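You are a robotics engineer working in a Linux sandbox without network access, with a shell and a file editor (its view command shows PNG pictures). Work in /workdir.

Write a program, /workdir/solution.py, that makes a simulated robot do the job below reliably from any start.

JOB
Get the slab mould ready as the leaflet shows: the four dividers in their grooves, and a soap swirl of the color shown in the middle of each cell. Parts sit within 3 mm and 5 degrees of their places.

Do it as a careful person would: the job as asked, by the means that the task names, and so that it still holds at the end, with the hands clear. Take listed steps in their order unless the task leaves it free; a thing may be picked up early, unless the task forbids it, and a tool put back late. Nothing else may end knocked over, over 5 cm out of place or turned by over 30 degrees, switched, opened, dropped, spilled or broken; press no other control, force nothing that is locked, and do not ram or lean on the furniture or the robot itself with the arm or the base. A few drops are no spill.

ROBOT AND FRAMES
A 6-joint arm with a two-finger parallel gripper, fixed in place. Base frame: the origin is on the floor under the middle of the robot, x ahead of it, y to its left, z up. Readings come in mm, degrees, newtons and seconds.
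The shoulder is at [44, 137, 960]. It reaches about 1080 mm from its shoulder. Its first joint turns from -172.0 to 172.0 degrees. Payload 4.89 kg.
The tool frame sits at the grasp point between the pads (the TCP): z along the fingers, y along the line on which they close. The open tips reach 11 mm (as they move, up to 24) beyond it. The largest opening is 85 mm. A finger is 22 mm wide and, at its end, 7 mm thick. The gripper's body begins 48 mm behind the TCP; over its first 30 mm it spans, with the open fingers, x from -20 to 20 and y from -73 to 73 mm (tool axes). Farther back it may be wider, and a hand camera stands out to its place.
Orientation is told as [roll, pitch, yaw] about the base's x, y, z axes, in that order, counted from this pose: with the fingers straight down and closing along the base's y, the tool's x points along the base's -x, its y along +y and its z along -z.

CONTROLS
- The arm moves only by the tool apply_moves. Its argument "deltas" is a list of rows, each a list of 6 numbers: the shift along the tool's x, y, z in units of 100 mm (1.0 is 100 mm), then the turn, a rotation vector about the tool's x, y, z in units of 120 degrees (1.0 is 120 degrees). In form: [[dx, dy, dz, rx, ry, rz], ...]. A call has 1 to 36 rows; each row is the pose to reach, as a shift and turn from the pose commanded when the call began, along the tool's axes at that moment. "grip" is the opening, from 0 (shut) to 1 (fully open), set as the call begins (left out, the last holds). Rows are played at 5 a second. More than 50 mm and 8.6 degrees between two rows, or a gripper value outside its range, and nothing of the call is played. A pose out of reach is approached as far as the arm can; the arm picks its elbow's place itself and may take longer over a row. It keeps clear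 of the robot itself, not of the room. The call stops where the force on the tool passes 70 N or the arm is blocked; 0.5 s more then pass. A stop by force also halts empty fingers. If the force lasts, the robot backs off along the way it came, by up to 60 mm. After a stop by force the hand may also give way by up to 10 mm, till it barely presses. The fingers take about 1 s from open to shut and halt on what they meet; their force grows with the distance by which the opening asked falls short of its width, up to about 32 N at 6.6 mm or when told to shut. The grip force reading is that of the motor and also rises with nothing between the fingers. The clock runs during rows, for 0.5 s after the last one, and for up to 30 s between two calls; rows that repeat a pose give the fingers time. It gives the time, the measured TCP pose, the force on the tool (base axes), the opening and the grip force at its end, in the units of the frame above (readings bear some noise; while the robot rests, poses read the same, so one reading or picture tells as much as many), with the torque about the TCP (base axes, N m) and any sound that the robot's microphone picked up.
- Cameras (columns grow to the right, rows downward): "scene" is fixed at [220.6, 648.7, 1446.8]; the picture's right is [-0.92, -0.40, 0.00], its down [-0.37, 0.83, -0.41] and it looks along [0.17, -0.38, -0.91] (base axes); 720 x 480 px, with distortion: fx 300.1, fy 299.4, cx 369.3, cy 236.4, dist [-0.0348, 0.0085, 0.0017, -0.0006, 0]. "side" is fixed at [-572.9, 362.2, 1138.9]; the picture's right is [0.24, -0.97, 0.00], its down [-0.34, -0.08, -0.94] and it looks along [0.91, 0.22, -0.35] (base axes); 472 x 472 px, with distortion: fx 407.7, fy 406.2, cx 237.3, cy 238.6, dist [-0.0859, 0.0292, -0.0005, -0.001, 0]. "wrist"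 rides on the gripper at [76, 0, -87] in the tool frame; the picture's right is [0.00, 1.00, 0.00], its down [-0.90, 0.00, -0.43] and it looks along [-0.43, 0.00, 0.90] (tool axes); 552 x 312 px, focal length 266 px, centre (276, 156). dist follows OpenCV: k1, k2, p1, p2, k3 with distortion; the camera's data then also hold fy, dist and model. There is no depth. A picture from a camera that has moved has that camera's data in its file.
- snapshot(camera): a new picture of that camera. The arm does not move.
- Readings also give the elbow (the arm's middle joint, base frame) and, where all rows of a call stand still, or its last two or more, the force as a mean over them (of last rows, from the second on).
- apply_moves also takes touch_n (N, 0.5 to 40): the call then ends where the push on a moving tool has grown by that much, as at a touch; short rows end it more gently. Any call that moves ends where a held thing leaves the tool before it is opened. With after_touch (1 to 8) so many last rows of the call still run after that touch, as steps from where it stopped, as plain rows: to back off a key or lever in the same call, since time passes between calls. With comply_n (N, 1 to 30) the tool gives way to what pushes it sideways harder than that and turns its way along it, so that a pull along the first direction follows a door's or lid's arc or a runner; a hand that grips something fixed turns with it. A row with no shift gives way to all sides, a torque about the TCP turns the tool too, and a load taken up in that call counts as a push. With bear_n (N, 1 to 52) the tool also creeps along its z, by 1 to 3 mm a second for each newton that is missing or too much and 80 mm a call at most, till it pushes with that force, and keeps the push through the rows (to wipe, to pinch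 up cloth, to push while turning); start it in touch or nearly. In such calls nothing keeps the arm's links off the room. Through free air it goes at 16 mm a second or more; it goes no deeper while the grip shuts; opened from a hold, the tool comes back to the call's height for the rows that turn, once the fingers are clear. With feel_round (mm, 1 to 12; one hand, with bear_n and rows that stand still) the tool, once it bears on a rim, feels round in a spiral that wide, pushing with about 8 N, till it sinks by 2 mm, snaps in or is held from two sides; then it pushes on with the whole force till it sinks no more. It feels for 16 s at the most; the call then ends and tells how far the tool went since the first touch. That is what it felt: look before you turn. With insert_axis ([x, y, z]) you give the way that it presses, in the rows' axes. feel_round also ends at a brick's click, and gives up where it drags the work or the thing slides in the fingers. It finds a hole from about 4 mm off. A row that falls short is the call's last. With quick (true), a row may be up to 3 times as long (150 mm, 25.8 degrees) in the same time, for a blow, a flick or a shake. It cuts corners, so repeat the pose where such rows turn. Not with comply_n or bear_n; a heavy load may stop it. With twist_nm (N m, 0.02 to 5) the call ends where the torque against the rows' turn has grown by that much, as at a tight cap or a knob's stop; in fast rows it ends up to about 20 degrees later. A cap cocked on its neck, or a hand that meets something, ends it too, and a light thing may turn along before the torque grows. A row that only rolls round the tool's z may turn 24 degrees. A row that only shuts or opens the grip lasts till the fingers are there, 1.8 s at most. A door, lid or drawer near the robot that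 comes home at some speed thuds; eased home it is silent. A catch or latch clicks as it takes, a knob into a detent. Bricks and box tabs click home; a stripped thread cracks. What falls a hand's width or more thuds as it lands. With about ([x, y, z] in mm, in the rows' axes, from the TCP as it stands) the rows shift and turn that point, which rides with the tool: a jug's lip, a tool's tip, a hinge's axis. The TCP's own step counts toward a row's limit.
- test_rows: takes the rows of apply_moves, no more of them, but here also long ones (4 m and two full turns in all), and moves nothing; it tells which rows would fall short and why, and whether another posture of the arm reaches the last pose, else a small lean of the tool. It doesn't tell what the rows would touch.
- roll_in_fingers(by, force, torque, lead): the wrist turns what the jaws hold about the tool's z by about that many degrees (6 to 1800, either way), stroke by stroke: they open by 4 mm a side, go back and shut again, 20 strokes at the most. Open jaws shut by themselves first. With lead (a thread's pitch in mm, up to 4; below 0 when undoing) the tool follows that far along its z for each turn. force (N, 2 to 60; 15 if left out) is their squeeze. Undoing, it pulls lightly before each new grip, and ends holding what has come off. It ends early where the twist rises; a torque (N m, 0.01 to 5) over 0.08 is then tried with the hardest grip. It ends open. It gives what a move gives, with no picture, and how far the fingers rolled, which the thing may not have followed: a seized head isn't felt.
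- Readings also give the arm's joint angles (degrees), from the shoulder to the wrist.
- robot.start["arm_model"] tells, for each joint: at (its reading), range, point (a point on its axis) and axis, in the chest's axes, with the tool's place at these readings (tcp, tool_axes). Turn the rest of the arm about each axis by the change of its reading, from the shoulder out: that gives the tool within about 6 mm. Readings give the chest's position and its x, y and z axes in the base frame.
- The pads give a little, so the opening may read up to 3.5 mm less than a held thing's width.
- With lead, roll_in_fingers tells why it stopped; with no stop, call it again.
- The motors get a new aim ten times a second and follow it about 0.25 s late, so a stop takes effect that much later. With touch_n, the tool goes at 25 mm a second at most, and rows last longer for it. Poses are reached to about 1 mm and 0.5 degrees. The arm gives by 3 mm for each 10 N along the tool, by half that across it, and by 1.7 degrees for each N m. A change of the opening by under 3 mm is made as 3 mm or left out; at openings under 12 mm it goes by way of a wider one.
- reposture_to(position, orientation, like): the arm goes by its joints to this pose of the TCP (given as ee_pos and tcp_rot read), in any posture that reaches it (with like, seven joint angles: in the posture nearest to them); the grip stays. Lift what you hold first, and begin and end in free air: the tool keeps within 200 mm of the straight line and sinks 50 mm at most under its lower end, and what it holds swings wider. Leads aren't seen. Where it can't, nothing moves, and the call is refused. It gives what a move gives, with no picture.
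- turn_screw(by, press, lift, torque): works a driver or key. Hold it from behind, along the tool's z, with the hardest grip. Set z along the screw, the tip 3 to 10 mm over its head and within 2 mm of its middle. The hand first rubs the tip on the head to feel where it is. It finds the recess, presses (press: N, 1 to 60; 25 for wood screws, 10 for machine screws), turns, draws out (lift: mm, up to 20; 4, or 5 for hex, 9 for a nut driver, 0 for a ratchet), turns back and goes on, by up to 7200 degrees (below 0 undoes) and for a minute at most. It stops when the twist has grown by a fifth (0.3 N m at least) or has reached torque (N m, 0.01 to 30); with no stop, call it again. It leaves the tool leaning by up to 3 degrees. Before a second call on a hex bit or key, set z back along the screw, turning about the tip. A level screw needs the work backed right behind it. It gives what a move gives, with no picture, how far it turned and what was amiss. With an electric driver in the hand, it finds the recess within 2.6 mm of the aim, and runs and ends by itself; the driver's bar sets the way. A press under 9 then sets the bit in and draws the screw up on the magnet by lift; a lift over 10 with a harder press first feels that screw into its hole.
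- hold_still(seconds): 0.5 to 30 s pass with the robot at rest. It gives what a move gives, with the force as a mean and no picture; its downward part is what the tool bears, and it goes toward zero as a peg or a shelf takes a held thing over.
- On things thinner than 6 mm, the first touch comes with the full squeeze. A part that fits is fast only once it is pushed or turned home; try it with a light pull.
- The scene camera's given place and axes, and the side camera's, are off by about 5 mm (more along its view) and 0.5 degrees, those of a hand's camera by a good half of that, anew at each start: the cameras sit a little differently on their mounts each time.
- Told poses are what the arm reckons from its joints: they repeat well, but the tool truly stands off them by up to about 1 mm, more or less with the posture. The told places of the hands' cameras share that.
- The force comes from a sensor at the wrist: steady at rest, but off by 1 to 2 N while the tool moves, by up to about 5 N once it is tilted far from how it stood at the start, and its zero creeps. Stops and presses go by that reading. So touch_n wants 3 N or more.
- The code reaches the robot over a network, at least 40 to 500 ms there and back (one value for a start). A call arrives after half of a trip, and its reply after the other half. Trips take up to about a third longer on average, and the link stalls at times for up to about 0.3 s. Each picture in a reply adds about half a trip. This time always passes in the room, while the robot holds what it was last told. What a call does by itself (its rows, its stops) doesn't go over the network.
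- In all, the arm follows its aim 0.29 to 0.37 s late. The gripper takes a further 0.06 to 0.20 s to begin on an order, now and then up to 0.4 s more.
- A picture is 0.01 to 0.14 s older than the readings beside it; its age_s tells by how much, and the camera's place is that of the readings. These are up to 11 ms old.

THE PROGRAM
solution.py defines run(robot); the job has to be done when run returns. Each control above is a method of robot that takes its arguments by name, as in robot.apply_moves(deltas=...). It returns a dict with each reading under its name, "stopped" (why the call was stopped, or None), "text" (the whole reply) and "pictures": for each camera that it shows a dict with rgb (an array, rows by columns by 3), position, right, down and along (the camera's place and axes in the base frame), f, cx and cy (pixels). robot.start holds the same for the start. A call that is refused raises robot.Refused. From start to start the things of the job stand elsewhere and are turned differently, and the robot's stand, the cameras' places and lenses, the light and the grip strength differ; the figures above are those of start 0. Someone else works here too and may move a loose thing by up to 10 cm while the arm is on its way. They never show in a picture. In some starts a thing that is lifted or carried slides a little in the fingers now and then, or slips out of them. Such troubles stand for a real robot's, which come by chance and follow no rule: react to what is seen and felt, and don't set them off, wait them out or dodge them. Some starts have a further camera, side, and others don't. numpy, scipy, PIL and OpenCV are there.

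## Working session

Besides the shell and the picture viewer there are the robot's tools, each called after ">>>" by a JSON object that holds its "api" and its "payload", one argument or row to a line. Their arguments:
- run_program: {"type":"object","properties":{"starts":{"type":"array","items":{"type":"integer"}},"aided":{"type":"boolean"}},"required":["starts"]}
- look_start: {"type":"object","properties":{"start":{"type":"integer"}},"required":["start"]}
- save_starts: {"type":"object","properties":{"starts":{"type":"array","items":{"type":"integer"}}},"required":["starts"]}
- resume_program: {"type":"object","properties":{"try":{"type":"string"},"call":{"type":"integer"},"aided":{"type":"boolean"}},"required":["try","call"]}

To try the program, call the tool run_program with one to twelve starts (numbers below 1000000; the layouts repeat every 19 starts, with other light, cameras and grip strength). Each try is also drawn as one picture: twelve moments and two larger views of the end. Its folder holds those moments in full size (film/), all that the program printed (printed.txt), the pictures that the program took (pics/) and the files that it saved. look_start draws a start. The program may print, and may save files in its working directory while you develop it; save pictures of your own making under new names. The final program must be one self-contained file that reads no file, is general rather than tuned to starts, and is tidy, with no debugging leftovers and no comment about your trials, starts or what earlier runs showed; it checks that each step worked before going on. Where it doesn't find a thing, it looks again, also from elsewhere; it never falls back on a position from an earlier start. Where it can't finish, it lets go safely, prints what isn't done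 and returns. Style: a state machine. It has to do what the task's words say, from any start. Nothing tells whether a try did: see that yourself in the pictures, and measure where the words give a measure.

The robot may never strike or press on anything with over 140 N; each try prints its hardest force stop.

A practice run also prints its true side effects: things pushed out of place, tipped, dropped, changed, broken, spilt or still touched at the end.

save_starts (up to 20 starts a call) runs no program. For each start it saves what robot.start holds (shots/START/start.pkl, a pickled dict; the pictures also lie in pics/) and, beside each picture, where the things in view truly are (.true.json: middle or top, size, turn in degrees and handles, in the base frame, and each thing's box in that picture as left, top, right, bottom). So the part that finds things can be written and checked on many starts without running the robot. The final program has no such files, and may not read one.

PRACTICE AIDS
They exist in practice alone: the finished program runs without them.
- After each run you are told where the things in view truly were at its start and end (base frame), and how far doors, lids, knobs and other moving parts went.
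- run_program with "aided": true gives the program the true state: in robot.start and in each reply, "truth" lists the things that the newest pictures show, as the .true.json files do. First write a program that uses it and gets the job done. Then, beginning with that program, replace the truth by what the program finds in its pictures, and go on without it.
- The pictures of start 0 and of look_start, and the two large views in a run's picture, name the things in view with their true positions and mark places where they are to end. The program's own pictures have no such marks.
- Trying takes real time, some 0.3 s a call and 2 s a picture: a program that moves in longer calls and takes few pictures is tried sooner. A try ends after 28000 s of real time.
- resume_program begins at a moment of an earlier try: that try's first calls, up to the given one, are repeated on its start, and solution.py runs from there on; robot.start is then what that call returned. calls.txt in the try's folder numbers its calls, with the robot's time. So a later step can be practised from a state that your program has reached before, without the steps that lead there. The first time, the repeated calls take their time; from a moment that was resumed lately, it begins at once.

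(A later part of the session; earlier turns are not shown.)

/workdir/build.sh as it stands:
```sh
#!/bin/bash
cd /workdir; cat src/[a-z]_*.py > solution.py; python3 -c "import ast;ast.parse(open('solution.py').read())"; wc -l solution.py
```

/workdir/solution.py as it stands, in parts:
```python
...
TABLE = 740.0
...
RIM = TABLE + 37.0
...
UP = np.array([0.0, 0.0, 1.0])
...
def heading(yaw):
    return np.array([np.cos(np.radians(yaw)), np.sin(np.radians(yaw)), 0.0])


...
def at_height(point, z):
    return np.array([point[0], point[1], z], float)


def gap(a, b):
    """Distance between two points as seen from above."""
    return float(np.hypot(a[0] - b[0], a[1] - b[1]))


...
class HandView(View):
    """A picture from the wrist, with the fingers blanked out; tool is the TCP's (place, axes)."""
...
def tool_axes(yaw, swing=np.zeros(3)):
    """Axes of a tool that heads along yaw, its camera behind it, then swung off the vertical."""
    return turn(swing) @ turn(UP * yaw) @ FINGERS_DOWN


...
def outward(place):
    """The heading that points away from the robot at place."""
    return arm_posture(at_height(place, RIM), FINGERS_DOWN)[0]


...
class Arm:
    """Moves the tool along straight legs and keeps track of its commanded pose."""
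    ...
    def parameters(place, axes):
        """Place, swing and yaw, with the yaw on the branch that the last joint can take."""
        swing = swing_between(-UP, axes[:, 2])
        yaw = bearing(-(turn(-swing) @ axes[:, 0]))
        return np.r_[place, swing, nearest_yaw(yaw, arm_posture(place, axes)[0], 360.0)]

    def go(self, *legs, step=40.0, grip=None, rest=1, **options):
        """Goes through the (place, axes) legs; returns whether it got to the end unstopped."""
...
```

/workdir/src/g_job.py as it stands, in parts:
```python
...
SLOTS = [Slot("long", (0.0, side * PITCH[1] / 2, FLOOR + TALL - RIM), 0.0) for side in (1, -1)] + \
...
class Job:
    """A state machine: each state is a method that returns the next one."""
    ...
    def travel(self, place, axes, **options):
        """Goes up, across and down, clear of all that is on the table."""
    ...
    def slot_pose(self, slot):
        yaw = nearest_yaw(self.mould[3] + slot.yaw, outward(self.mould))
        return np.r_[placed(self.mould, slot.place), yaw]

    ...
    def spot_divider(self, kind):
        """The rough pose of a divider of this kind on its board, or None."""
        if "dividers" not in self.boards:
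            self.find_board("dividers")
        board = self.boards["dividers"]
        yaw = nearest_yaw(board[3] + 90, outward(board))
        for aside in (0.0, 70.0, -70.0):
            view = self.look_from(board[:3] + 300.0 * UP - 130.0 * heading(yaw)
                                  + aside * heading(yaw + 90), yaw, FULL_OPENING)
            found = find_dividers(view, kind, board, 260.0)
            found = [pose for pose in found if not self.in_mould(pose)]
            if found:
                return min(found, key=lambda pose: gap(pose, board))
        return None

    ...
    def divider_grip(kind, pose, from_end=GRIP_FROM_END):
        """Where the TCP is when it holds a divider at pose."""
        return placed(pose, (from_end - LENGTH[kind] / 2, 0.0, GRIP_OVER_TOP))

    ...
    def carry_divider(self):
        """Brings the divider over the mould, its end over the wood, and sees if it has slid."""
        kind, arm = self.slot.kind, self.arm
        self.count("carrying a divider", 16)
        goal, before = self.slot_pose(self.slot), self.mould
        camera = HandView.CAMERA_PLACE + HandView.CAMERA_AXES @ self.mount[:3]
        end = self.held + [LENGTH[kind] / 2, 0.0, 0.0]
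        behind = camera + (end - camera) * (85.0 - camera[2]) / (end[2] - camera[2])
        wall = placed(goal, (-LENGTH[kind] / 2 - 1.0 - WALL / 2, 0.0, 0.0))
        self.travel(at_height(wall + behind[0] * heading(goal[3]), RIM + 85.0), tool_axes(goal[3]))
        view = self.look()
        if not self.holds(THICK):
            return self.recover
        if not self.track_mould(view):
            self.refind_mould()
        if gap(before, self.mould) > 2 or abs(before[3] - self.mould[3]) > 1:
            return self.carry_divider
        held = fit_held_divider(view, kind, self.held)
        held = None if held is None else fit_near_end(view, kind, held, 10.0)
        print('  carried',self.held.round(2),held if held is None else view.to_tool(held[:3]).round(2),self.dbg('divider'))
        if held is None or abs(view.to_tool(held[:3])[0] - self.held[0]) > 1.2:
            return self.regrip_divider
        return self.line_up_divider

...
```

View /workdir/v/a.png

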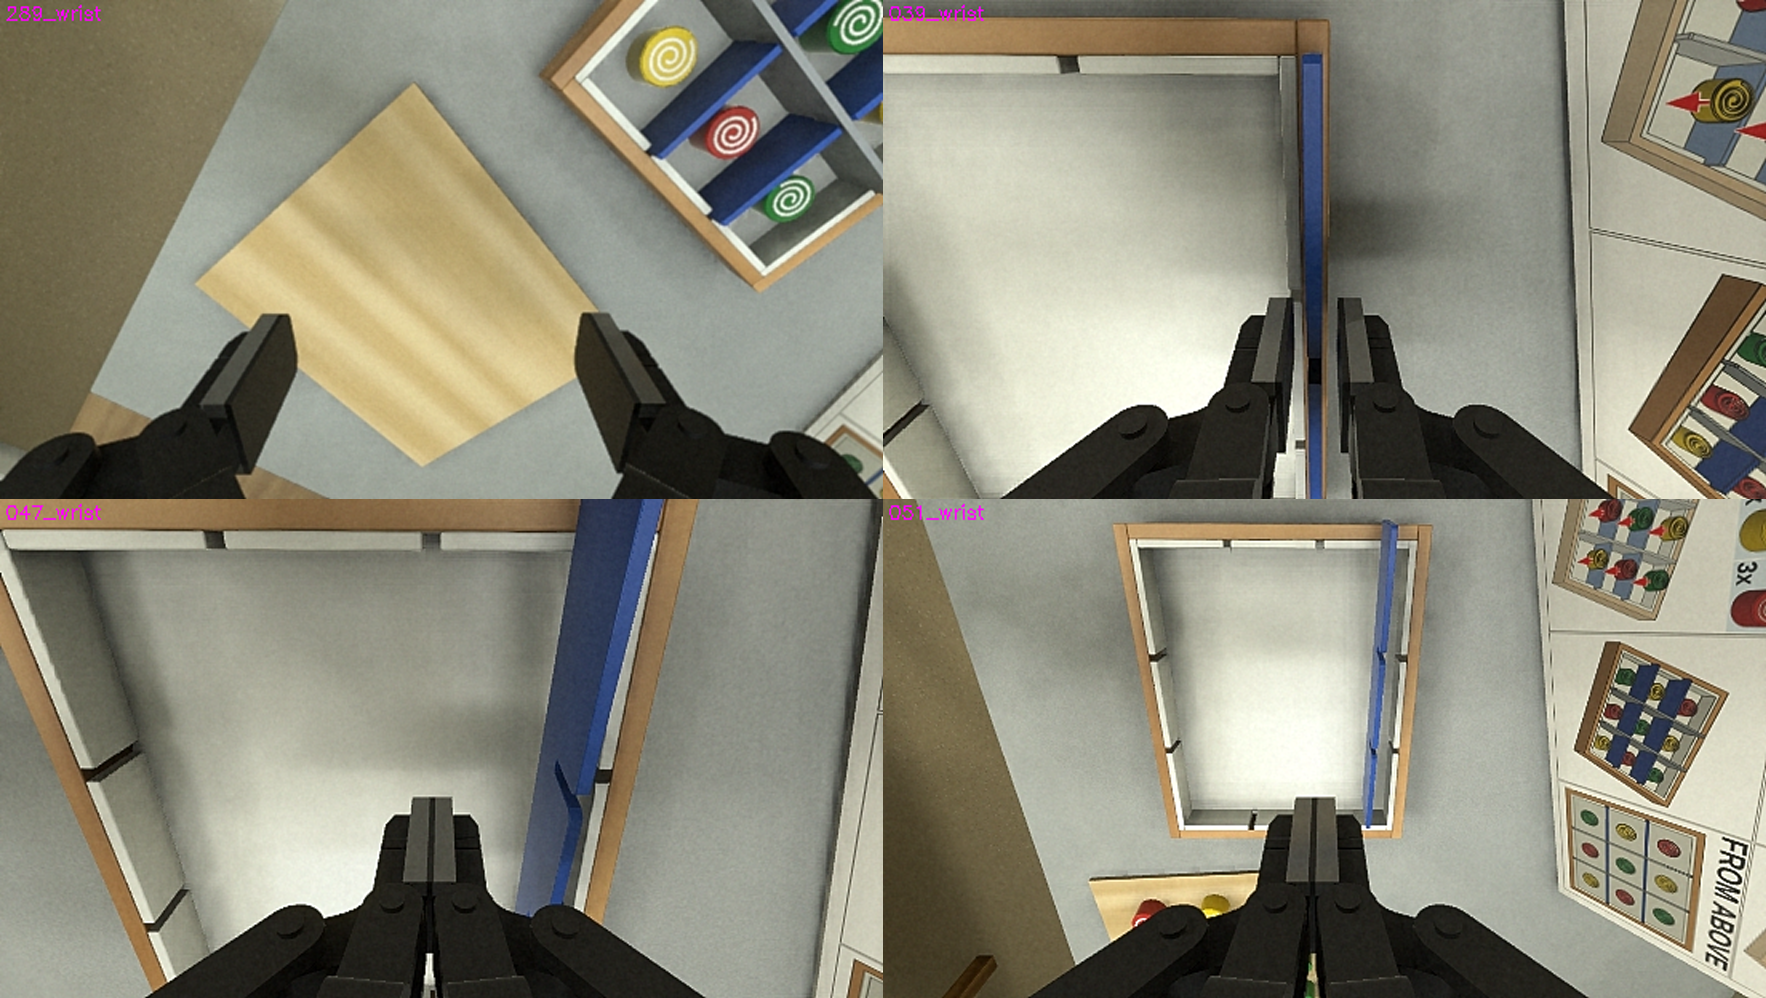

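```bash
cd /workdir; python3 - <<'E'
s=open('src/g_job.py').read()
s=s.replace("return min(found, key=lambda pose: gap(pose, board))","return min(found, key=lambda pose: gap(pose, self.mould))")
s=s.replace("self.held[0]) > 1.2:","self.held[0]) > 2.2:")
open('src/g_job.py','w').write(s)
E
cat > x_drop.py <<'E'

import pickle
class T(Job):
    n=0
    def carry_divider(self):
        arm=self.arm; kind=self.slot.kind
        if not hasattr(self,'rng'):
            self.rng=np.random.default_rng(int(abs(self.mount[0])*1e5)); self.mode=self.rng.random()<.55
        if self.mode and kind=='long': return Job.carry_divider(self)
        goal=self.slot_pose(self.slot)
        arm.go((at_height(arm.place,RIM+75),arm.axes))
        a=Arm.parameters(arm.place,arm.axes); b=Arm.parameters(at_height(self.divider_grip(kind,goal),RIM+75),tool_axes(goal[3]))
        f=self.rng.uniform(0.0,1.0); L=np.linalg.norm((b-a)[:3]); n=int(max(L/25,abs(b[6]-a[6])/6))
        pose=lambda t:((a+t*(b-a))[:3],tool_axes((a+t*(b-a))[6]))
        f0=max(f-2/n,0)
        arm.go(pose(f0),step=25)
        arm.go(pose(min(f0+6/n,1)),step=25,grip=12)
        c=at_height(pose(f)[0],TABLE)
        arm.go((at_height(arm.place,950),arm.axes),grip=0)
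        rec=dict(kind=kind,mount=self.mount,balance=self.balance,mould=self.mould,boards=self.boards,c=c,seated=[tuple(s) for s in SLOTS if s not in self.open_slots],far=[],near=[],truth=[])
        def shot(cam,yaw,key):
            self.travel(cam-tool_axes(yaw)@HandView.CAMERA_PLACE,tool_axes(yaw))
            r=self.robot.snapshot(camera='wrist'); rec[key].append(r['pictures']['wrist'])
            for t in r['truth']:
                if t not in rec['truth']: rec['truth'].append(t)
        for spin in (-135,-45,45,135):
            yaw=outward(c)+spin; shot(c+300*UP-110*heading(yaw),yaw,'far')
        T_=[t for t in rec['truth'] if t['name']==kind+' divider' and (t['tilt'] or t['centre'][2] not in(766,771)) and t['centre'] not in getattr(self,'old',[])]
        print('DROP',kind,round(f,2),c.round(),T_)
        if T_:
            t=T_[0]; self.old=getattr(self,'old',[])+[t['centre']]; rec['target']=t
            c=at_height(t['centre'],TABLE)
            for spin in (135,45,-45,-135):
                yaw=outward(c)+spin; shot(c+230*UP-85*heading(yaw),yaw,'near')
        pickle.dump(rec,open(f'drop{self.n}.pkl','wb'))
        self.n+=1
        if self.n==2: return None
        self.slot=SLOTS[3]; return self.fetch_divider
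def run(robot):
    np.set_printoptions(precision=2,suppress=True,linewidth=170)
    import builtins
    global print
    print=lambda *a: builtins.print(*a) if a[0] in('DROP',) or 'Not' in a[0] else None
    T(robot).run()
E
./build.sh; cat x_drop.py >> solution.py
```

```text
1224 solution.py
```

>>> {"api": "run_program", "payload": {
  "starts": [9,10,11,12,13,14,15,16],
  "aided": true
}}

```text
start 9: the program ran to its end; ended at 141 s after 68 calls; force stops 0; side effects: none; picture: runs/009_start9/film.png
truly, at the start (base frame, mm): slab mould middle [304.0, 583.0, 758.0], turned 3.0 degrees; long divider middle [33.0, 520.0, 766.0], turned 98.0 degrees; short divider middle [-66.0, 506.0, 766.0], turned 98.0 degrees; long divider middle [82.0, 527.0, 766.0], turned 98.0 degrees; short divider middle [-17.0, 513.0, 766.0], turned 98.0 degrees; red soap swirl middle [590.0, 454.0, 757.0], turned -75.0 degrees; yellow soap swirl middle [570.0, 518.0, 757.0], turned -28.0 degrees; green soap swirl middle [549.0, 598.0, 757.0], turned 19.0 degrees; yellow soap swirl middle [640.0, 538.0, 757.0], turned 66.0 degrees; green soap swirl middle [619.0, 617.0, 757.0], turned 113.0 degrees; red soap swirl middle [657.0, 465.0, 757.0], turned 160.0 degrees; green soap swirl middle [700.0, 633.0, 757.0], turned 84.0 degrees; red soap swirl middle [737.0, 495.0, 757.0], turned -160.0 degrees; yellow soap swirl middle [705.0, 561.0, 757.0], turned -59.0 degrees; divider board middle [8.0, 517.0, 749.0], turned 8.0 degrees
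truly, at the end (base frame, mm): slab mould middle [304.0, 583.0, 758.0], turned 3.0 degrees; long divider middle [33.0, 520.0, 766.0], turned 98.0 degrees; short divider middle [-66.0, 506.0, 766.0], turned 98.0 degrees; long divider middle [88.0, 529.0, 778.0], turned 96.0 degrees; short divider middle [19.0, 522.0, 766.0], turned 98.0 degrees; red soap swirl middle [590.0, 454.0, 757.0], turned -75.0 degrees; yellow soap swirl middle [570.0, 518.0, 757.0], turned -28.0 degrees; green soap swirl middle [549.0, 598.0, 757.0], turned 19.0 degrees; yellow soap swirl middle [640.0, 538.0, 757.0], turned 66.0 degrees; green soap swirl middle [619.0, 617.0, 757.0], turned 113.0 degrees; red soap swirl middle [657.0, 465.0, 757.0], turned 160.0 degrees; green soap swirl middle [700.0, 633.0, 757.0], turned 84.0 degrees; red soap swirl middle [737.0, 495.0, 757.0], turned -160.0 degrees; yellow soap swirl middle [705.0, 561.0, 757.0], turned -59.0 degrees; divider board middle [8.0, 517.0, 749.0], turned 8.0 degrees
DROP long 0.14 [113. 511. 740.] [{'name': 'long divider', 'centre': [88.0, 529.0, 778.0], 'size': [226.0, 4.0, 40.0], 'yaw': 96.0, 'tilt': 0, 'foot_top_z': [758.0, 798.0]}]
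DROP short 0.3 [ 69. 521. 740.] []

start 10: the program ran to its end; ended at 224 s after 122 calls; force stops 0; side effects: none; picture: runs/009_start10/film.png
truly, at the start (base frame, mm): slab mould middle [505.0, 270.0, 758.0], turned -38.0 degrees; long divider middle [273.0, 446.0, 766.0], turned 45.0 degrees; short divider middle [202.0, 517.0, 766.0], turned 45.0 degrees; long divider middle [308.0, 411.0, 766.0], turned 45.0 degrees; short divider middle [237.0, 481.0, 766.0], turned 45.0 degrees; red soap swirl middle [572.0, 36.0, 757.0], turned 114.0 degrees; yellow soap swirl middle [619.0, 70.0, 757.0], turned -87.0 degrees; green soap swirl middle [677.0, 129.0, 757.0], turned -40.0 degrees; yellow soap swirl middle [672.0, 20.0, 757.0], turned 7.0 degrees; green soap swirl middle [729.0, 79.0, 757.0], turned 54.0 degrees; red soap swirl middle [619.0, -32.0, 757.0], turned 101.0 degrees; green soap swirl middle [774.0, 35.0, 757.0], turned 148.0 degrees; red soap swirl middle [668.0, -78.0, 757.0], turned -165.0 degrees; yellow soap swirl middle [725.0, -23.0, 757.0], turned -118.0 degrees; swirl board middle [673.0, 24.0, 743.0], turned -44.0 degrees
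truly, at the end (base frame, mm): slab mould middle [504.0, 270.0, 758.0], turned -38.0 degrees; long divider middle [486.0, 247.0, 771.0], turned -38.0 degrees; short divider middle [256.0, 474.0, 756.0], turned 45.0 degrees; long divider middle [523.0, 293.0, 771.0], turned -38.0 degrees; short divider middle [443.0, 318.0, 792.0], turned 49.0 degrees; red soap swirl middle [572.0, 36.0, 757.0], turned 114.0 degrees; yellow soap swirl middle [619.0, 70.0, 757.0], turned -87.0 degrees; green soap swirl middle [677.0, 129.0, 757.0], turned -40.0 degrees; yellow soap swirl middle [672.0, 20.0, 757.0], turned 7.0 degrees; green soap swirl middle [729.0, 79.0, 757.0], turned 54.0 degrees; red soap swirl middle [619.0, -32.0, 757.0], turned 101.0 degrees; green soap swirl middle [774.0, 35.0, 757.0], turned 148.0 degrees; red soap swirl middle [668.0, -78.0, 757.0], turned -165.0 degrees; yellow soap swirl middle [725.0, -23.0, 757.0], turned -118.0 degrees; divider board middle [255.0, 464.0, 749.0], turned -45.0 degrees
DROP short 0.78 [458. 290. 740.] [{'name': 'short divider', 'centre': [443.0, 318.0, 792.0], 'size': [184.0, 4.0, 40.0], 'yaw': 49.0, 'tilt': 45, 'foot_top_z': [777.0, 808.0]}]
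DROP short 0.15 [233. 475. 740.] [{'name': 'short divider', 'centre': [256.0, 474.0, 756.0], 'size': [184.0, 4.0, 40.0], 'yaw': 45.0, 'tilt': 116, 'foot_top_z': [746.0, 767.0]}]

start 11: the program ran to its end; ended at 227 s after 118 calls; force stops 0; side effects: none; picture: runs/009_start11/film.png
truly, at the start (base frame, mm): slab mould middle [296.0, 682.0, 758.0], turned -83.0 degrees; long divider middle [9.0, 680.0, 766.0], turned 75.0 degrees; short divider middle [-88.0, 706.0, 766.0], turned 75.0 degrees; long divider middle [57.0, 668.0, 766.0], turned 75.0 degrees; short divider middle [-39.0, 693.0, 766.0], turned 75.0 degrees; red soap swirl middle [480.0, 572.0, 757.0], turned -99.0 degrees; yellow soap swirl middle [466.0, 638.0, 757.0], turned 121.0 degrees; green soap swirl middle [501.0, 721.0, 757.0], turned -5.0 degrees; yellow soap swirl middle [559.0, 628.0, 757.0], turned 42.0 degrees; green soap swirl middle [573.0, 709.0, 757.0], turned 89.0 degrees; red soap swirl middle [545.0, 555.0, 757.0], turned 136.0 degrees; green soap swirl middle [634.0, 699.0, 757.0], turned -177.0 degrees; red soap swirl middle [612.0, 545.0, 757.0], turned -130.0 degrees; yellow soap swirl middle [628.0, 623.0, 757.0], turned -83.0 degrees; swirl board middle [558.0, 632.0, 743.0], turned -9.0 degrees
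truly, at the end (base frame, mm): slab mould middle [296.0, 682.0, 758.0], turned -83.0 degrees; long divider middle [266.0, 678.0, 771.0], turned 97.0 degrees; short divider middle [-10.0, 700.0, 761.0], turned 66.0 degrees; long divider middle [326.0, 685.0, 771.0], turned 97.0 degrees; short divider middle [17.0, 679.0, 758.0], turned 53.0 degrees; red soap swirl middle [480.0, 572.0, 757.0], turned -99.0 degrees; yellow soap swirl middle [466.0, 638.0, 757.0], turned 121.0 degrees; green soap swirl middle [501.0, 721.0, 757.0], turned -5.0 degrees; yellow soap swirl middle [559.0, 628.0, 757.0], turned 42.0 degrees; green soap swirl middle [573.0, 709.0, 757.0], turned 89.0 degrees; red soap swirl middle [545.0, 555.0, 757.0], turned 136.0 degrees; green soap swirl middle [634.0, 699.0, 757.0], turned -177.0 degrees; red soap swirl middle [612.0, 545.0, 757.0], turned -130.0 degrees; yellow soap swirl middle [628.0, 623.0, 757.0], turned -83.0 degrees; divider board middle [-15.0, 687.0, 749.0], turned -15.0 degrees
DROP short 0.18 [ 17. 674. 740.] [{'name': 'short divider', 'centre': [17.0, 679.0, 758.0], 'size': [184.0, 4.0, 40.0], 'yaw': 53.0, 'tilt': 58, 'foot_top_z': [746.0, 770.0]}]
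DROP short 0.56 [116. 706. 740.] [{'name': 'short divider', 'centre': [-10.0, 700.0, 761.0], 'size': [184.0, 4.0, 40.0], 'yaw': 66.0, 'tilt': 83, 'foot_top_z': [755.0, 767.0]}]

start 12: the program ran to its end; ended at 142 s after 100 calls; force stops 0; side effects: sm long1 is still touched; picture: runs/009_start12/film.png
truly, at the start (base frame, mm): slab mould middle [300.0, 596.0, 758.0], turned 3.0 degrees; long divider middle [-31.0, 585.0, 766.0], turned 77.0 degrees; short divider middle [-128.0, 609.0, 766.0], turned 77.0 degrees; long divider middle [18.0, 574.0, 766.0], turned 77.0 degrees; short divider middle [-79.0, 597.0, 766.0], turned 77.0 degrees; red soap swirl middle [471.0, 444.0, 755.0], turned 173.0 degrees; yellow soap swirl middle [526.0, 504.0, 757.0], turned -51.0 degrees; green soap swirl middle [538.0, 586.0, 757.0], turned -4.0 degrees; yellow soap swirl middle [598.0, 494.0, 757.0], turned 43.0 degrees; green soap swirl middle [610.0, 575.0, 757.0], turned 90.0 degrees; red soap swirl middle [585.0, 421.0, 757.0], turned 137.0 degrees; green soap swirl middle [671.0, 566.0, 757.0], turned -176.0 degrees; red soap swirl middle [652.0, 412.0, 757.0], turned -129.0 degrees; yellow soap swirl middle [666.0, 490.0, 757.0], turned -82.0 degrees; swirl board middle [596.0, 498.0, 743.0], turned -8.0 degrees
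truly, at the end (base frame, mm): slab mould middle [300.0, 596.0, 758.0], turned 3.0 degrees; long divider middle [-31.0, 585.0, 766.0], turned 77.0 degrees; short divider middle [-128.0, 609.0, 766.0], turned 77.0 degrees; long divider middle [299.0, 627.0, 837.0], turned 3.0 degrees; short divider middle [-79.0, 597.0, 766.0], turned 77.0 degrees; red soap swirl middle [471.0, 444.0, 755.0], turned 173.0 degrees; yellow soap swirl middle [526.0, 504.0, 757.0], turned -51.0 degrees; green soap swirl middle [538.0, 586.0, 757.0], turned -4.0 degrees; yellow soap swirl middle [598.0, 494.0, 757.0], turned 43.0 degrees; green soap swirl middle [610.0, 575.0, 757.0], turned 90.0 degrees; red soap swirl middle [585.0, 421.0, 757.0], turned 137.0 degrees; green soap swirl middle [671.0, 566.0, 757.0], turned -176.0 degrees; red soap swirl middle [652.0, 412.0, 757.0], turned -129.0 degrees; yellow soap swirl middle [666.0, 490.0, 757.0], turned -82.0 degrees; slab mould leaflet middle [270.0, 945.0, 873.0], turned -18.0 degrees; divider board middle [-55.0, 591.0, 749.0], turned -13.0 degrees
Not finished: seating a divider failed 14 times.

start 13: the program ran to its end; ended at 285 s after 130 calls; force stops 0; side effects: none; picture: runs/009_start13/film.png
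truly, at the start (base frame, mm): slab mould middle [313.0, 543.0, 758.0], turned 78.0 degrees; long divider middle [24.0, 457.0, 766.0], turned 73.0 degrees; short divider middle [-72.0, 485.0, 766.0], turned 73.0 degrees; long divider middle [72.0, 443.0, 766.0], turned 73.0 degrees; short divider middle [-24.0, 471.0, 766.0], turned 73.0 degrees; red soap swirl middle [603.0, 372.0, 757.0], turned -86.0 degrees; yellow soap swirl middle [551.0, 434.0, 756.0], turned -85.0 degrees; green soap swirl middle [591.0, 521.0, 757.0], turned 8.0 degrees; yellow soap swirl middle [668.0, 444.0, 757.0], turned 55.0 degrees; green soap swirl middle [663.0, 525.0, 757.0], turned 102.0 degrees; red soap swirl middle [671.0, 369.0, 757.0], turned 149.0 degrees; green soap swirl middle [726.0, 529.0, 757.0], turned -164.0 degrees; red soap swirl middle [738.0, 375.0, 757.0], turned -117.0 degrees; yellow soap swirl middle [736.0, 454.0, 757.0], turned -70.0 degrees; swirl board middle [666.0, 447.0, 743.0], turned 4.0 degrees
truly, at the end (base frame, mm): slab mould middle [313.0, 543.0, 758.0], turned 78.0 degrees; long divider middle [284.0, 549.0, 771.0], turned 78.0 degrees; short divider middle [169.0, 577.0, 771.0], turned 9.0 degrees; long divider middle [342.0, 537.0, 771.0], turned 78.0 degrees; short divider middle [163.0, 515.0, 768.0], turned 39.0 degrees; red soap swirl middle [603.0, 372.0, 757.0], turned -86.0 degrees; yellow soap swirl middle [551.0, 434.0, 756.0], turned -85.0 degrees; green soap swirl middle [591.0, 521.0, 757.0], turned 8.0 degrees; yellow soap swirl middle [668.0, 444.0, 757.0], turned 55.0 degrees; green soap swirl middle [663.0, 525.0, 757.0], turned 102.0 degrees; red soap swirl middle [671.0, 369.0, 757.0], turned 149.0 degrees; green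 soap swirl middle [726.0, 529.0, 757.0], turned -164.0 degrees; red soap swirl middle [738.0, 375.0, 757.0], turned -117.0 degrees; yellow soap swirl middle [736.0, 454.0, 757.0], turned -70.0 degrees; divider board middle [0.0, 464.0, 749.0], turned -17.0 degrees; slab mould leaflet middle [440.0, 924.0, 873.0], turned 7.0 degrees
DROP short 0.74 [211. 497. 740.] [{'name': 'short divider', 'centre': [163.0, 515.0, 768.0], 'size': [184.0, 4.0, 40.0], 'yaw': 39.0, 'tilt': 102, 'foot_top_z': [746.0, 790.0]}]
DROP short 0.83 [241. 564. 740.] [{'name': 'short divider', 'centre': [169.0, 577.0, 771.0], 'size': [184.0, 4.0, 40.0], 'yaw': 9.0, 'tilt': 96, 'foot_top_z': [745.0, 797.0]}]

start 14: the program ran to its end; ended at 253 s after 138 calls; force stops 0; side effects: none; picture: runs/009_start14/film.png
truly, at the start (base frame, mm): slab mould middle [618.0, 354.0, 758.0], turned -94.0 degrees; long divider middle [419.0, 565.0, 766.0], turned 54.0 degrees; short divider middle [338.0, 623.0, 766.0], turned 54.0 degrees; long divider middle [460.0, 535.0, 766.0], turned 54.0 degrees; short divider middle [379.0, 594.0, 766.0], turned 54.0 degrees; red soap swirl middle [687.0, 118.0, 757.0], turned -135.0 degrees; yellow soap swirl middle [732.0, 168.0, 757.0], turned -88.0 degrees; green soap swirl middle [791.0, 225.0, 757.0], turned -41.0 degrees; yellow soap swirl middle [784.0, 116.0, 757.0], turned 6.0 degrees; green soap swirl middle [842.0, 174.0, 757.0], turned 53.0 degrees; red soap swirl middle [729.0, 65.0, 757.0], turned 100.0 degrees; green soap swirl middle [907.0, 97.0, 757.0], turned -81.0 degrees; red soap swirl middle [777.0, 19.0, 757.0], turned -166.0 degrees; yellow soap swirl middle [836.0, 72.0, 757.0], turned -119.0 degrees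; divider board middle [399.0, 579.0, 749.0], turned -36.0 degrees; slab mould leaflet middle [868.0, 534.0, 873.0], turned -48.0 degrees
truly, at the end (base frame, mm): slab mould middle [618.0, 354.0, 758.0], turned -94.0 degrees; long divider middle [589.0, 356.0, 771.0], turned 86.0 degrees; short divider middle [500.0, 496.0, 746.0], turned 41.0 degrees; long divider middle [648.0, 352.0, 771.0], turned 86.0 degrees; short divider middle [401.0, 575.0, 755.0], turned 54.0 degrees; red soap swirl middle [687.0, 118.0, 757.0], turned -135.0 degrees; yellow soap swirl middle [732.0, 168.0, 757.0], turned -88.0 degrees; green soap swirl middle [791.0, 225.0, 757.0], turned -41.0 degrees; yellow soap swirl middle [784.0, 116.0, 757.0], turned 6.0 degrees; green soap swirl middle [842.0, 174.0, 757.0], turned 53.0 degrees; red soap swirl middle [729.0, 65.0, 757.0], turned 100.0 degrees; green soap swirl middle [907.0, 97.0, 757.0], turned -81.0 degrees; red soap swirl middle [777.0, 19.0, 757.0], turned -166.0 degrees; yellow soap swirl middle [836.0, 72.0, 757.0], turned -119.0 degrees; divider board middle [399.0, 579.0, 749.0], turned -36.0 degrees; slab mould leaflet middle [868.0, 534.0, 873.0], turned -48.0 degrees
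DROP short 0.15 [405. 544. 740.] [{'name': 'short divider', 'centre': [401.0, 575.0, 755.0], 'size': [184.0, 4.0, 40.0], 'yaw': 54.0, 'tilt': 67, 'foot_top_z': [746.0, 765.0]}]
DROP short 0.85 [567. 424. 740.] [{'name': 'short divider', 'centre': [500.0, 496.0, 746.0], 'size': [184.0, 4.0, 40.0], 'yaw': 41.0, 'tilt': 96, 'foot_top_z': [740.0, 752.0]}]

start 15: the program ran to its end; ended at 119 s after 136 calls; force stops 0; side effects: none; picture: runs/009_start15/film.png
truly, at the start (base frame, mm): slab mould middle [515.0, 275.0, 758.0], turned -34.0 degrees; long divider middle [304.0, 448.0, 766.0], turned 46.0 degrees; short divider middle [232.0, 517.0, 766.0], turned 46.0 degrees; long divider middle [340.0, 414.0, 766.0], turned 46.0 degrees; short divider middle [268.0, 483.0, 766.0], turned 46.0 degrees; red soap swirl middle [585.0, -5.0, 757.0], turned -143.0 degrees; yellow soap swirl middle [637.0, 37.0, 757.0], turned -96.0 degrees; green soap swirl middle [704.0, 85.0, 757.0], turned -49.0 degrees; yellow soap swirl middle [680.0, -21.0, 757.0], turned -2.0 degrees; green soap swirl middle [747.0, 27.0, 757.0], turned 45.0 degrees; red soap swirl middle [619.0, -64.0, 757.0], turned 92.0 degrees; green soap swirl middle [783.0, -23.0, 757.0], turned 139.0 degrees; red soap swirl middle [684.0, -129.0, 757.0], turned 122.0 degrees; yellow soap swirl middle [725.0, -73.0, 757.0], turned -127.0 degrees; swirl board middle [682.0, -18.0, 743.0], turned -53.0 degrees
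truly, at the end (base frame, mm): slab mould middle [515.0, 275.0, 758.0], turned -34.0 degrees; long divider middle [304.0, 448.0, 766.0], turned 46.0 degrees; short divider middle [232.0, 517.0, 766.0], turned 46.0 degrees; long divider middle [340.0, 414.0, 766.0], turned 46.0 degrees; short divider middle [268.0, 483.0, 766.0], turned 46.0 degrees; red soap swirl middle [585.0, -5.0, 757.0], turned -143.0 degrees; yellow soap swirl middle [637.0, 37.0, 757.0], turned -96.0 degrees; green soap swirl middle [704.0, 85.0, 757.0], turned -49.0 degrees; yellow soap swirl middle [680.0, -21.0, 757.0], turned -2.0 degrees; green soap swirl middle [747.0, 27.0, 757.0], turned 45.0 degrees; red soap swirl middle [619.0, -64.0, 757.0], turned 92.0 degrees; green soap swirl middle [783.0, -23.0, 757.0], turned 139.0 degrees; red soap swirl middle [684.0, -129.0, 757.0], turned 122.0 degrees; yellow soap swirl middle [725.0, -73.0, 757.0], turned -127.0 degrees; divider board middle [286.0, 465.0, 749.0], turned -44.0 degrees
Not finished: fetching a long divider failed 12 times.

start 16: the program ran to its end; ended at 129 s after 68 calls; force stops 0; side effects: none; picture: runs/009_start16/film.png
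truly, at the start (base frame, mm): slab mould middle [341.0, 594.0, 758.0], turned 6.0 degrees; long divider middle [20.0, 533.0, 766.0], turned 101.0 degrees; short divider middle [-79.0, 514.0, 766.0], turned 101.0 degrees; long divider middle [69.0, 543.0, 766.0], turned 101.0 degrees; short divider middle [-29.0, 524.0, 766.0], turned 101.0 degrees; red soap swirl middle [544.0, 455.0, 757.0], turned -101.0 degrees; yellow soap swirl middle [553.0, 521.0, 757.0], turned -54.0 degrees; green soap swirl middle [570.0, 602.0, 757.0], turned -7.0 degrees; yellow soap swirl middle [625.0, 508.0, 757.0], turned 40.0 degrees; green soap swirl middle [641.0, 588.0, 757.0], turned 87.0 degrees; red soap swirl middle [609.0, 435.0, 757.0], turned 134.0 degrees; green soap swirl middle [702.0, 576.0, 757.0], turned -179.0 degrees; red soap swirl middle [675.0, 423.0, 757.0], turned -132.0 degrees; yellow soap swirl middle [693.0, 500.0, 757.0], turned -85.0 degrees
truly, at the end (base frame, mm): slab mould middle [341.0, 594.0, 758.0], turned 6.0 degrees; long divider middle [20.0, 533.0, 766.0], turned 101.0 degrees; short divider middle [-79.0, 514.0, 766.0], turned 101.0 degrees; long divider middle [311.0, 594.0, 768.0], turned 24.0 degrees; short divider middle [-12.0, 527.0, 766.0], turned 101.0 degrees; red soap swirl middle [544.0, 455.0, 757.0], turned -101.0 degrees; yellow soap swirl middle [553.0, 521.0, 757.0], turned -54.0 degrees; green soap swirl middle [570.0, 602.0, 757.0], turned -7.0 degrees; yellow soap swirl middle [625.0, 508.0, 757.0], turned 40.0 degrees; green soap swirl middle [641.0, 588.0, 757.0], turned 87.0 degrees; red soap swirl middle [609.0, 435.0, 757.0], turned 134.0 degrees; green soap swirl middle [702.0, 576.0, 757.0], turned -179.0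 degrees; red soap swirl middle [675.0, 423.0, 757.0], turned -132.0 degrees; yellow soap swirl middle [693.0, 500.0, 757.0], turned -85.0 degrees; divider board middle [-5.0, 528.0, 749.0], turned 11.0 degrees
DROP long 0.93 [289. 612. 740.] [{'name': 'long divider', 'centre': [311.0, 594.0, 768.0], 'size': [226.0, 4.0, 40.0], 'yaw': 24.0, 'tilt': 92, 'foot_top_z': [751.0, 786.0]}]
DROP short 0.18 [ 31. 523. 740.] []
```

```bash
cd /workdir && ./build.sh && wc -l src/*.py solution.py && cat src/a_head.py src/b_view.py
```

```text
1224 solution.py
    77 src/a_head.py
   160 src/b_view.py
   109 src/c_mould.py
   110 src/d_divider.py
   132 src/e_swirl.py
   112 src/f_arm.py
   524 src/g_job.py
  1224 solution.py
  2448 total
"""Sets up the slab mould: four dividers into their grooves, a swirl into each cell.

Lengths are in mm and angles in degrees, in the robot's base frame unless said otherwise.
"""
from collections import Counter, namedtuple

import cv2
import numpy as np
from scipy.ndimage import gaussian_filter1d, map_coordinates
from scipy.optimize import least_squares
from scipy.spatial.transform import Rotation

# The kit. The mould's own axes are u (along its long side) and v.
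TABLE = 740.0
BOARD = TABLE + 6.0
BOARD_HALF = (110.0, 130.0)
RIM = TABLE + 37.0
FLOOR = TABLE + 11.0
WALL_HALF = (114.0, 93.0)       # to the inner face of the wooden walls
WALL, LINER, GROOVE = 9.0, 5.0, 5.0
PITCH = (74.0, 60.0)            # of the cells
LENGTH = {"long": 226.0, "short": 184.0}
THICK, TALL = 4.0, 40.0
SWIRL_RADIUS, SWIRL_TALL = 15.0, 22.0

# The leaflet's view from above, with u to the right and v up.
PLAN = (("red", "yellow", "green"),
        ("yellow", "green", "red"),
        ("green", "red", "yellow"))

FULL_OPENING = 85.0
UP = np.array([0.0, 0.0, 1.0])


# ---------------------------------------------------------------- geometry

def heading(yaw):
    return np.array([np.cos(np.radians(yaw)), np.sin(np.radians(yaw)), 0.0])


def bearing(vector):
    return float(np.degrees(np.arctan2(vector[1], vector[0])))


def wrap(angle, period=360.0):
    return (angle + period / 2) % period - period / 2


def unit(vector):
    return vector / np.linalg.norm(vector, axis=-1, keepdims=True)


def turn(rotvec):
    return Rotation.from_rotvec(rotvec, degrees=True).as_matrix()


def angle_between(a, b):
    return float(np.degrees(np.arccos(np.clip(unit(a) @ unit(b), -1, 1))))


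def at_height(point, z):
    return np.array([point[0], point[1], z], float)


def gap(a, b):
    """Distance between two points as seen from above."""
    return float(np.hypot(a[0] - b[0], a[1] - b[1]))


def placed(pose, points):
    """Base-frame places of points given in the frame of a pose (x, y, z, yaw)."""
    return np.asarray(points, float) @ turn(UP * pose[3]).T + pose[:3]


def local(pose, points):
    return (np.asarray(points, float) - pose[:3]) @ turn(UP * pose[3])


# ---------------------------------------------------------------- pictures

class View:
    """A picture with its camera model; mount is a correction (shift, turn) of the told pose."""

    def __init__(self, picture, mount=np.zeros(6)):
        self.rgb = np.array(picture["rgb"], np.float32)
        axes = np.stack([picture["right"], picture["down"], picture["along"]], 1)
        self.told = np.array(picture["position"], float), Rotation.from_matrix(axes).as_matrix()
        self.focal = np.array([picture["f"], picture.get("fy", picture["f"])], float)
        self.middle = np.array([picture["cx"], picture["cy"]], float) - 0.5
        self.dist = np.array(picture.get("dist", np.zeros(5)), float)
        self.remount(mount)

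    def remount(self, mount):
        origin, axes = self.told
        self.origin, self.axes = origin + axes @ mount[:3], axes @ turn(mount[3:])

    def project(self, points):
        d = (points - self.origin) @ self.axes
        depth = np.maximum(d[..., 2], 1e-3)
        x, y = np.clip(d[..., 0] / depth, -3, 3), np.clip(d[..., 1] / depth, -3, 3)
        if self.dist.any():
            k1, k2, p1, p2, k3 = self.dist
            r = np.minimum(x * x + y * y, 3.5)
            gain = 1 + r * (k1 + r * (k2 + r * k3))
            x, y = (x * gain + 2 * p1 * x * y + p2 * (r + 2 * x * x),
                    y * gain + p1 * (r + 2 * y * y) + 2 * p2 * x * y)
        return np.stack([x, y], -1) * self.focal + self.middle

    def pixels(self, uv):
        """Colours at picture places; NaN outside the picture and on the hand."""
        return np.stack([map_coordinates(self.rgb[..., k], [uv[..., 1], uv[..., 0]],
                                         order=1, cval=np.nan) for k in range(3)], -1)

    def colours(self, points):
        return self.pixels(self.project(points))

    def plan(self, centre, reach, step):
        """The level plane through centre as a picture, with the place of each of its pixels."""
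        ticks = np.arange(-int(reach / step), int(reach / step) + 1) * step
        x, y = np.meshgrid(ticks, ticks)
        places = np.stack([x, y, np.zeros_like(x)], -1) + centre
        uv = self.project(places).astype(np.float32)
        image = cv2.remap(self.rgb, uv[..., 0], uv[..., 1], cv2.INTER_LINEAR,
                          borderMode=cv2.BORDER_CONSTANT, borderValue=(np.nan,) * 3)
        return image, places


class HandView(View):
    """A picture from the wrist, with the fingers blanked out; tool is the TCP's (place, axes)."""

    CAMERA_PLACE = np.array([76.5, 0.0, -86.9])
    CAMERA_AXES = np.array([[0.0, -0.9028, -0.4301], [1.0, 0.0, 0.0], [0.0, -0.4301, 0.9028]])
    # Outline of a finger and its links in pixels from its tip, outward and down: shut and open.
    OUTLINE = np.array([[(0, 0), (14, 0), (31, 10), (38, 56), (52, 66), (92, 62), (220, 150),
                         (0, 150), (0, 40)],
                        [(0, 0), (21, 0), (51, 12), (76, 41), (99, 72), (150, 79), (245, 150),
                         (40, 150), (-3, 36)]], float)

    def __init__(self, picture, mount, balance, opening, margin):
        super().__init__(picture, mount)
        self.rgb *= balance
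        axes = self.told[1] @ self.CAMERA_AXES.T
        self.tool = self.told[0] - axes @ self.CAMERA_PLACE, axes
        share = np.clip(opening / FULL_OPENING, 0, 1)
        outline = (1 - share) * self.OUTLINE[0] + share * self.OUTLINE[1]
        hand = np.zeros(self.rgb.shape[:2], np.uint8)
        for side in (-1, 1):
            tip = self.project(self.from_tool([11.0, side * opening / 2, tip_depth(opening) - 2]))
            cv2.fillPoly(hand, [np.round(tip + outline * [side, 1]).astype(np.int32)], 1)
        self.rgb[cv2.dilate(hand, disc(margin)) > 0] = np.nan

    def from_tool(self, points):
        return np.asarray(points, float) @ self.tool[1].T + self.tool[0]

    def to_tool(self, points):
        return (np.asarray(points, float) - self.tool[0]) @ self.tool[1]


def tip_depth(opening):
    """How far the fingertips reach beyond the TCP."""
    return 24.0 - 13.0 * (opening / FULL_OPENING) ** 3


def disc(radius):
    return cv2.getStructuringElement(cv2.MORPH_ELLIPSE, (2 * radius + 1,) * 2)


def tints(rgb):
    """Warmth (red over blue) and redness (red over green); neither depends on brightness."""
    r, g, b = np.moveaxis(np.log(np.maximum(rgb, 0) + 4.0), -1, 0)
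    return r - b, r - g


def find_outlines(view, centre, reach, half, flanks, step=3.0, count=1):
    """Rectangles whose outline is wood-coloured against flanks, given as (mm outward, weight).

    Returns (score, pose) pairs, best first."""
    image, _ = view.plan(centre, reach * 1.2, step)
    warmth = tints(image)[0]
    mid = warmth.shape[0] // 2
    best, best_yaw = np.full(warmth.shape, -9.0, np.float32), np.zeros(warmth.shape)

    def turned(values, yaw, border):
        matrix = cv2.getRotationMatrix2D((mid, mid), yaw, 1.0)
        return cv2.warpAffine(values, matrix, values.shape, borderValue=border)

    for yaw in np.arange(0.0, 180.0, 3.0):
        level = turned(warmth, yaw, np.nan)
        sides = []
        for axis in (0, 1):
            span = 2 * int(half[1 - axis] / step) + 1
            for sign in (-1, 1):
                contrast = sum(weight * np.nan_to_num(np.clip(
                    level - np.roll(level, -sign * round(out / step), 1 - axis), -0.35, 0.35))
                    for out, weight in flanks) / 0.35
                along = cv2.blur(contrast, (1, span) if axis == 0 else (span, 1))
                sides.append(np.roll(along, -sign * round(half[axis] / step), 1 - axis))
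        score = turned(0.7 * np.mean(sides, 0) + 0.3 * np.min(sides, 0), -yaw, -9.0)
        best_yaw[score > best] = yaw
        best = np.maximum(best, score)
    found = []
    for _ in range(count):
        row, col = np.unravel_index(best.argmax(), best.shape)
        place = centre + step * np.array([col - mid, row - mid, 0.0])
        found.append((float(best[row, col]), np.r_[place, best_yaw[row, col]]))
        cv2.circle(best, (int(col), int(row)), int(150 / step), -9.0, -1)
    return found


def find_mould(view, centre, reach, count=1):
    """Rough poses of things that look like the mould's rim, best first."""
    half = [h + WALL / 2 for h in WALL_HALF]
    found = find_outlines(view, at_height(centre, RIM), reach, half,
                          ((-9.0, 0.7), (12.0, 0.3)), count=count)
    return [(score, pose) for score, pose in found if score > 0.3]


def find_boards(view, centre, reach):
    """Rough poses of the board with the dividers and the one with the swirls, by name."""
    half = [h - 6.0 for h in BOARD_HALF]
    boards = {}
    for score, pose in find_outlines(view, at_height(centre, BOARD), reach, half,
                                     ((12.0, 1.0),), count=4):
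        if score < 0.3:
            break
        image = view.plan(at_height(pose, BOARD + 12.0), 105.0, 2.0)[0]
        warmth, redness = (t[np.isfinite(t)] for t in tints(image))
        if warmth.size < 2000:
            continue
        blue = np.percentile(warmth, 75) - np.percentile(warmth, 2)
        green, red = np.abs(np.percentile(redness, [1, 99]) - np.median(redness))
        if red > 0.42 and green > 0.28:
            boards.setdefault("swirls", pose)
        elif blue > 0.64 and green < 0.42:
            boards.setdefault("dividers", pose)
    return boards
```

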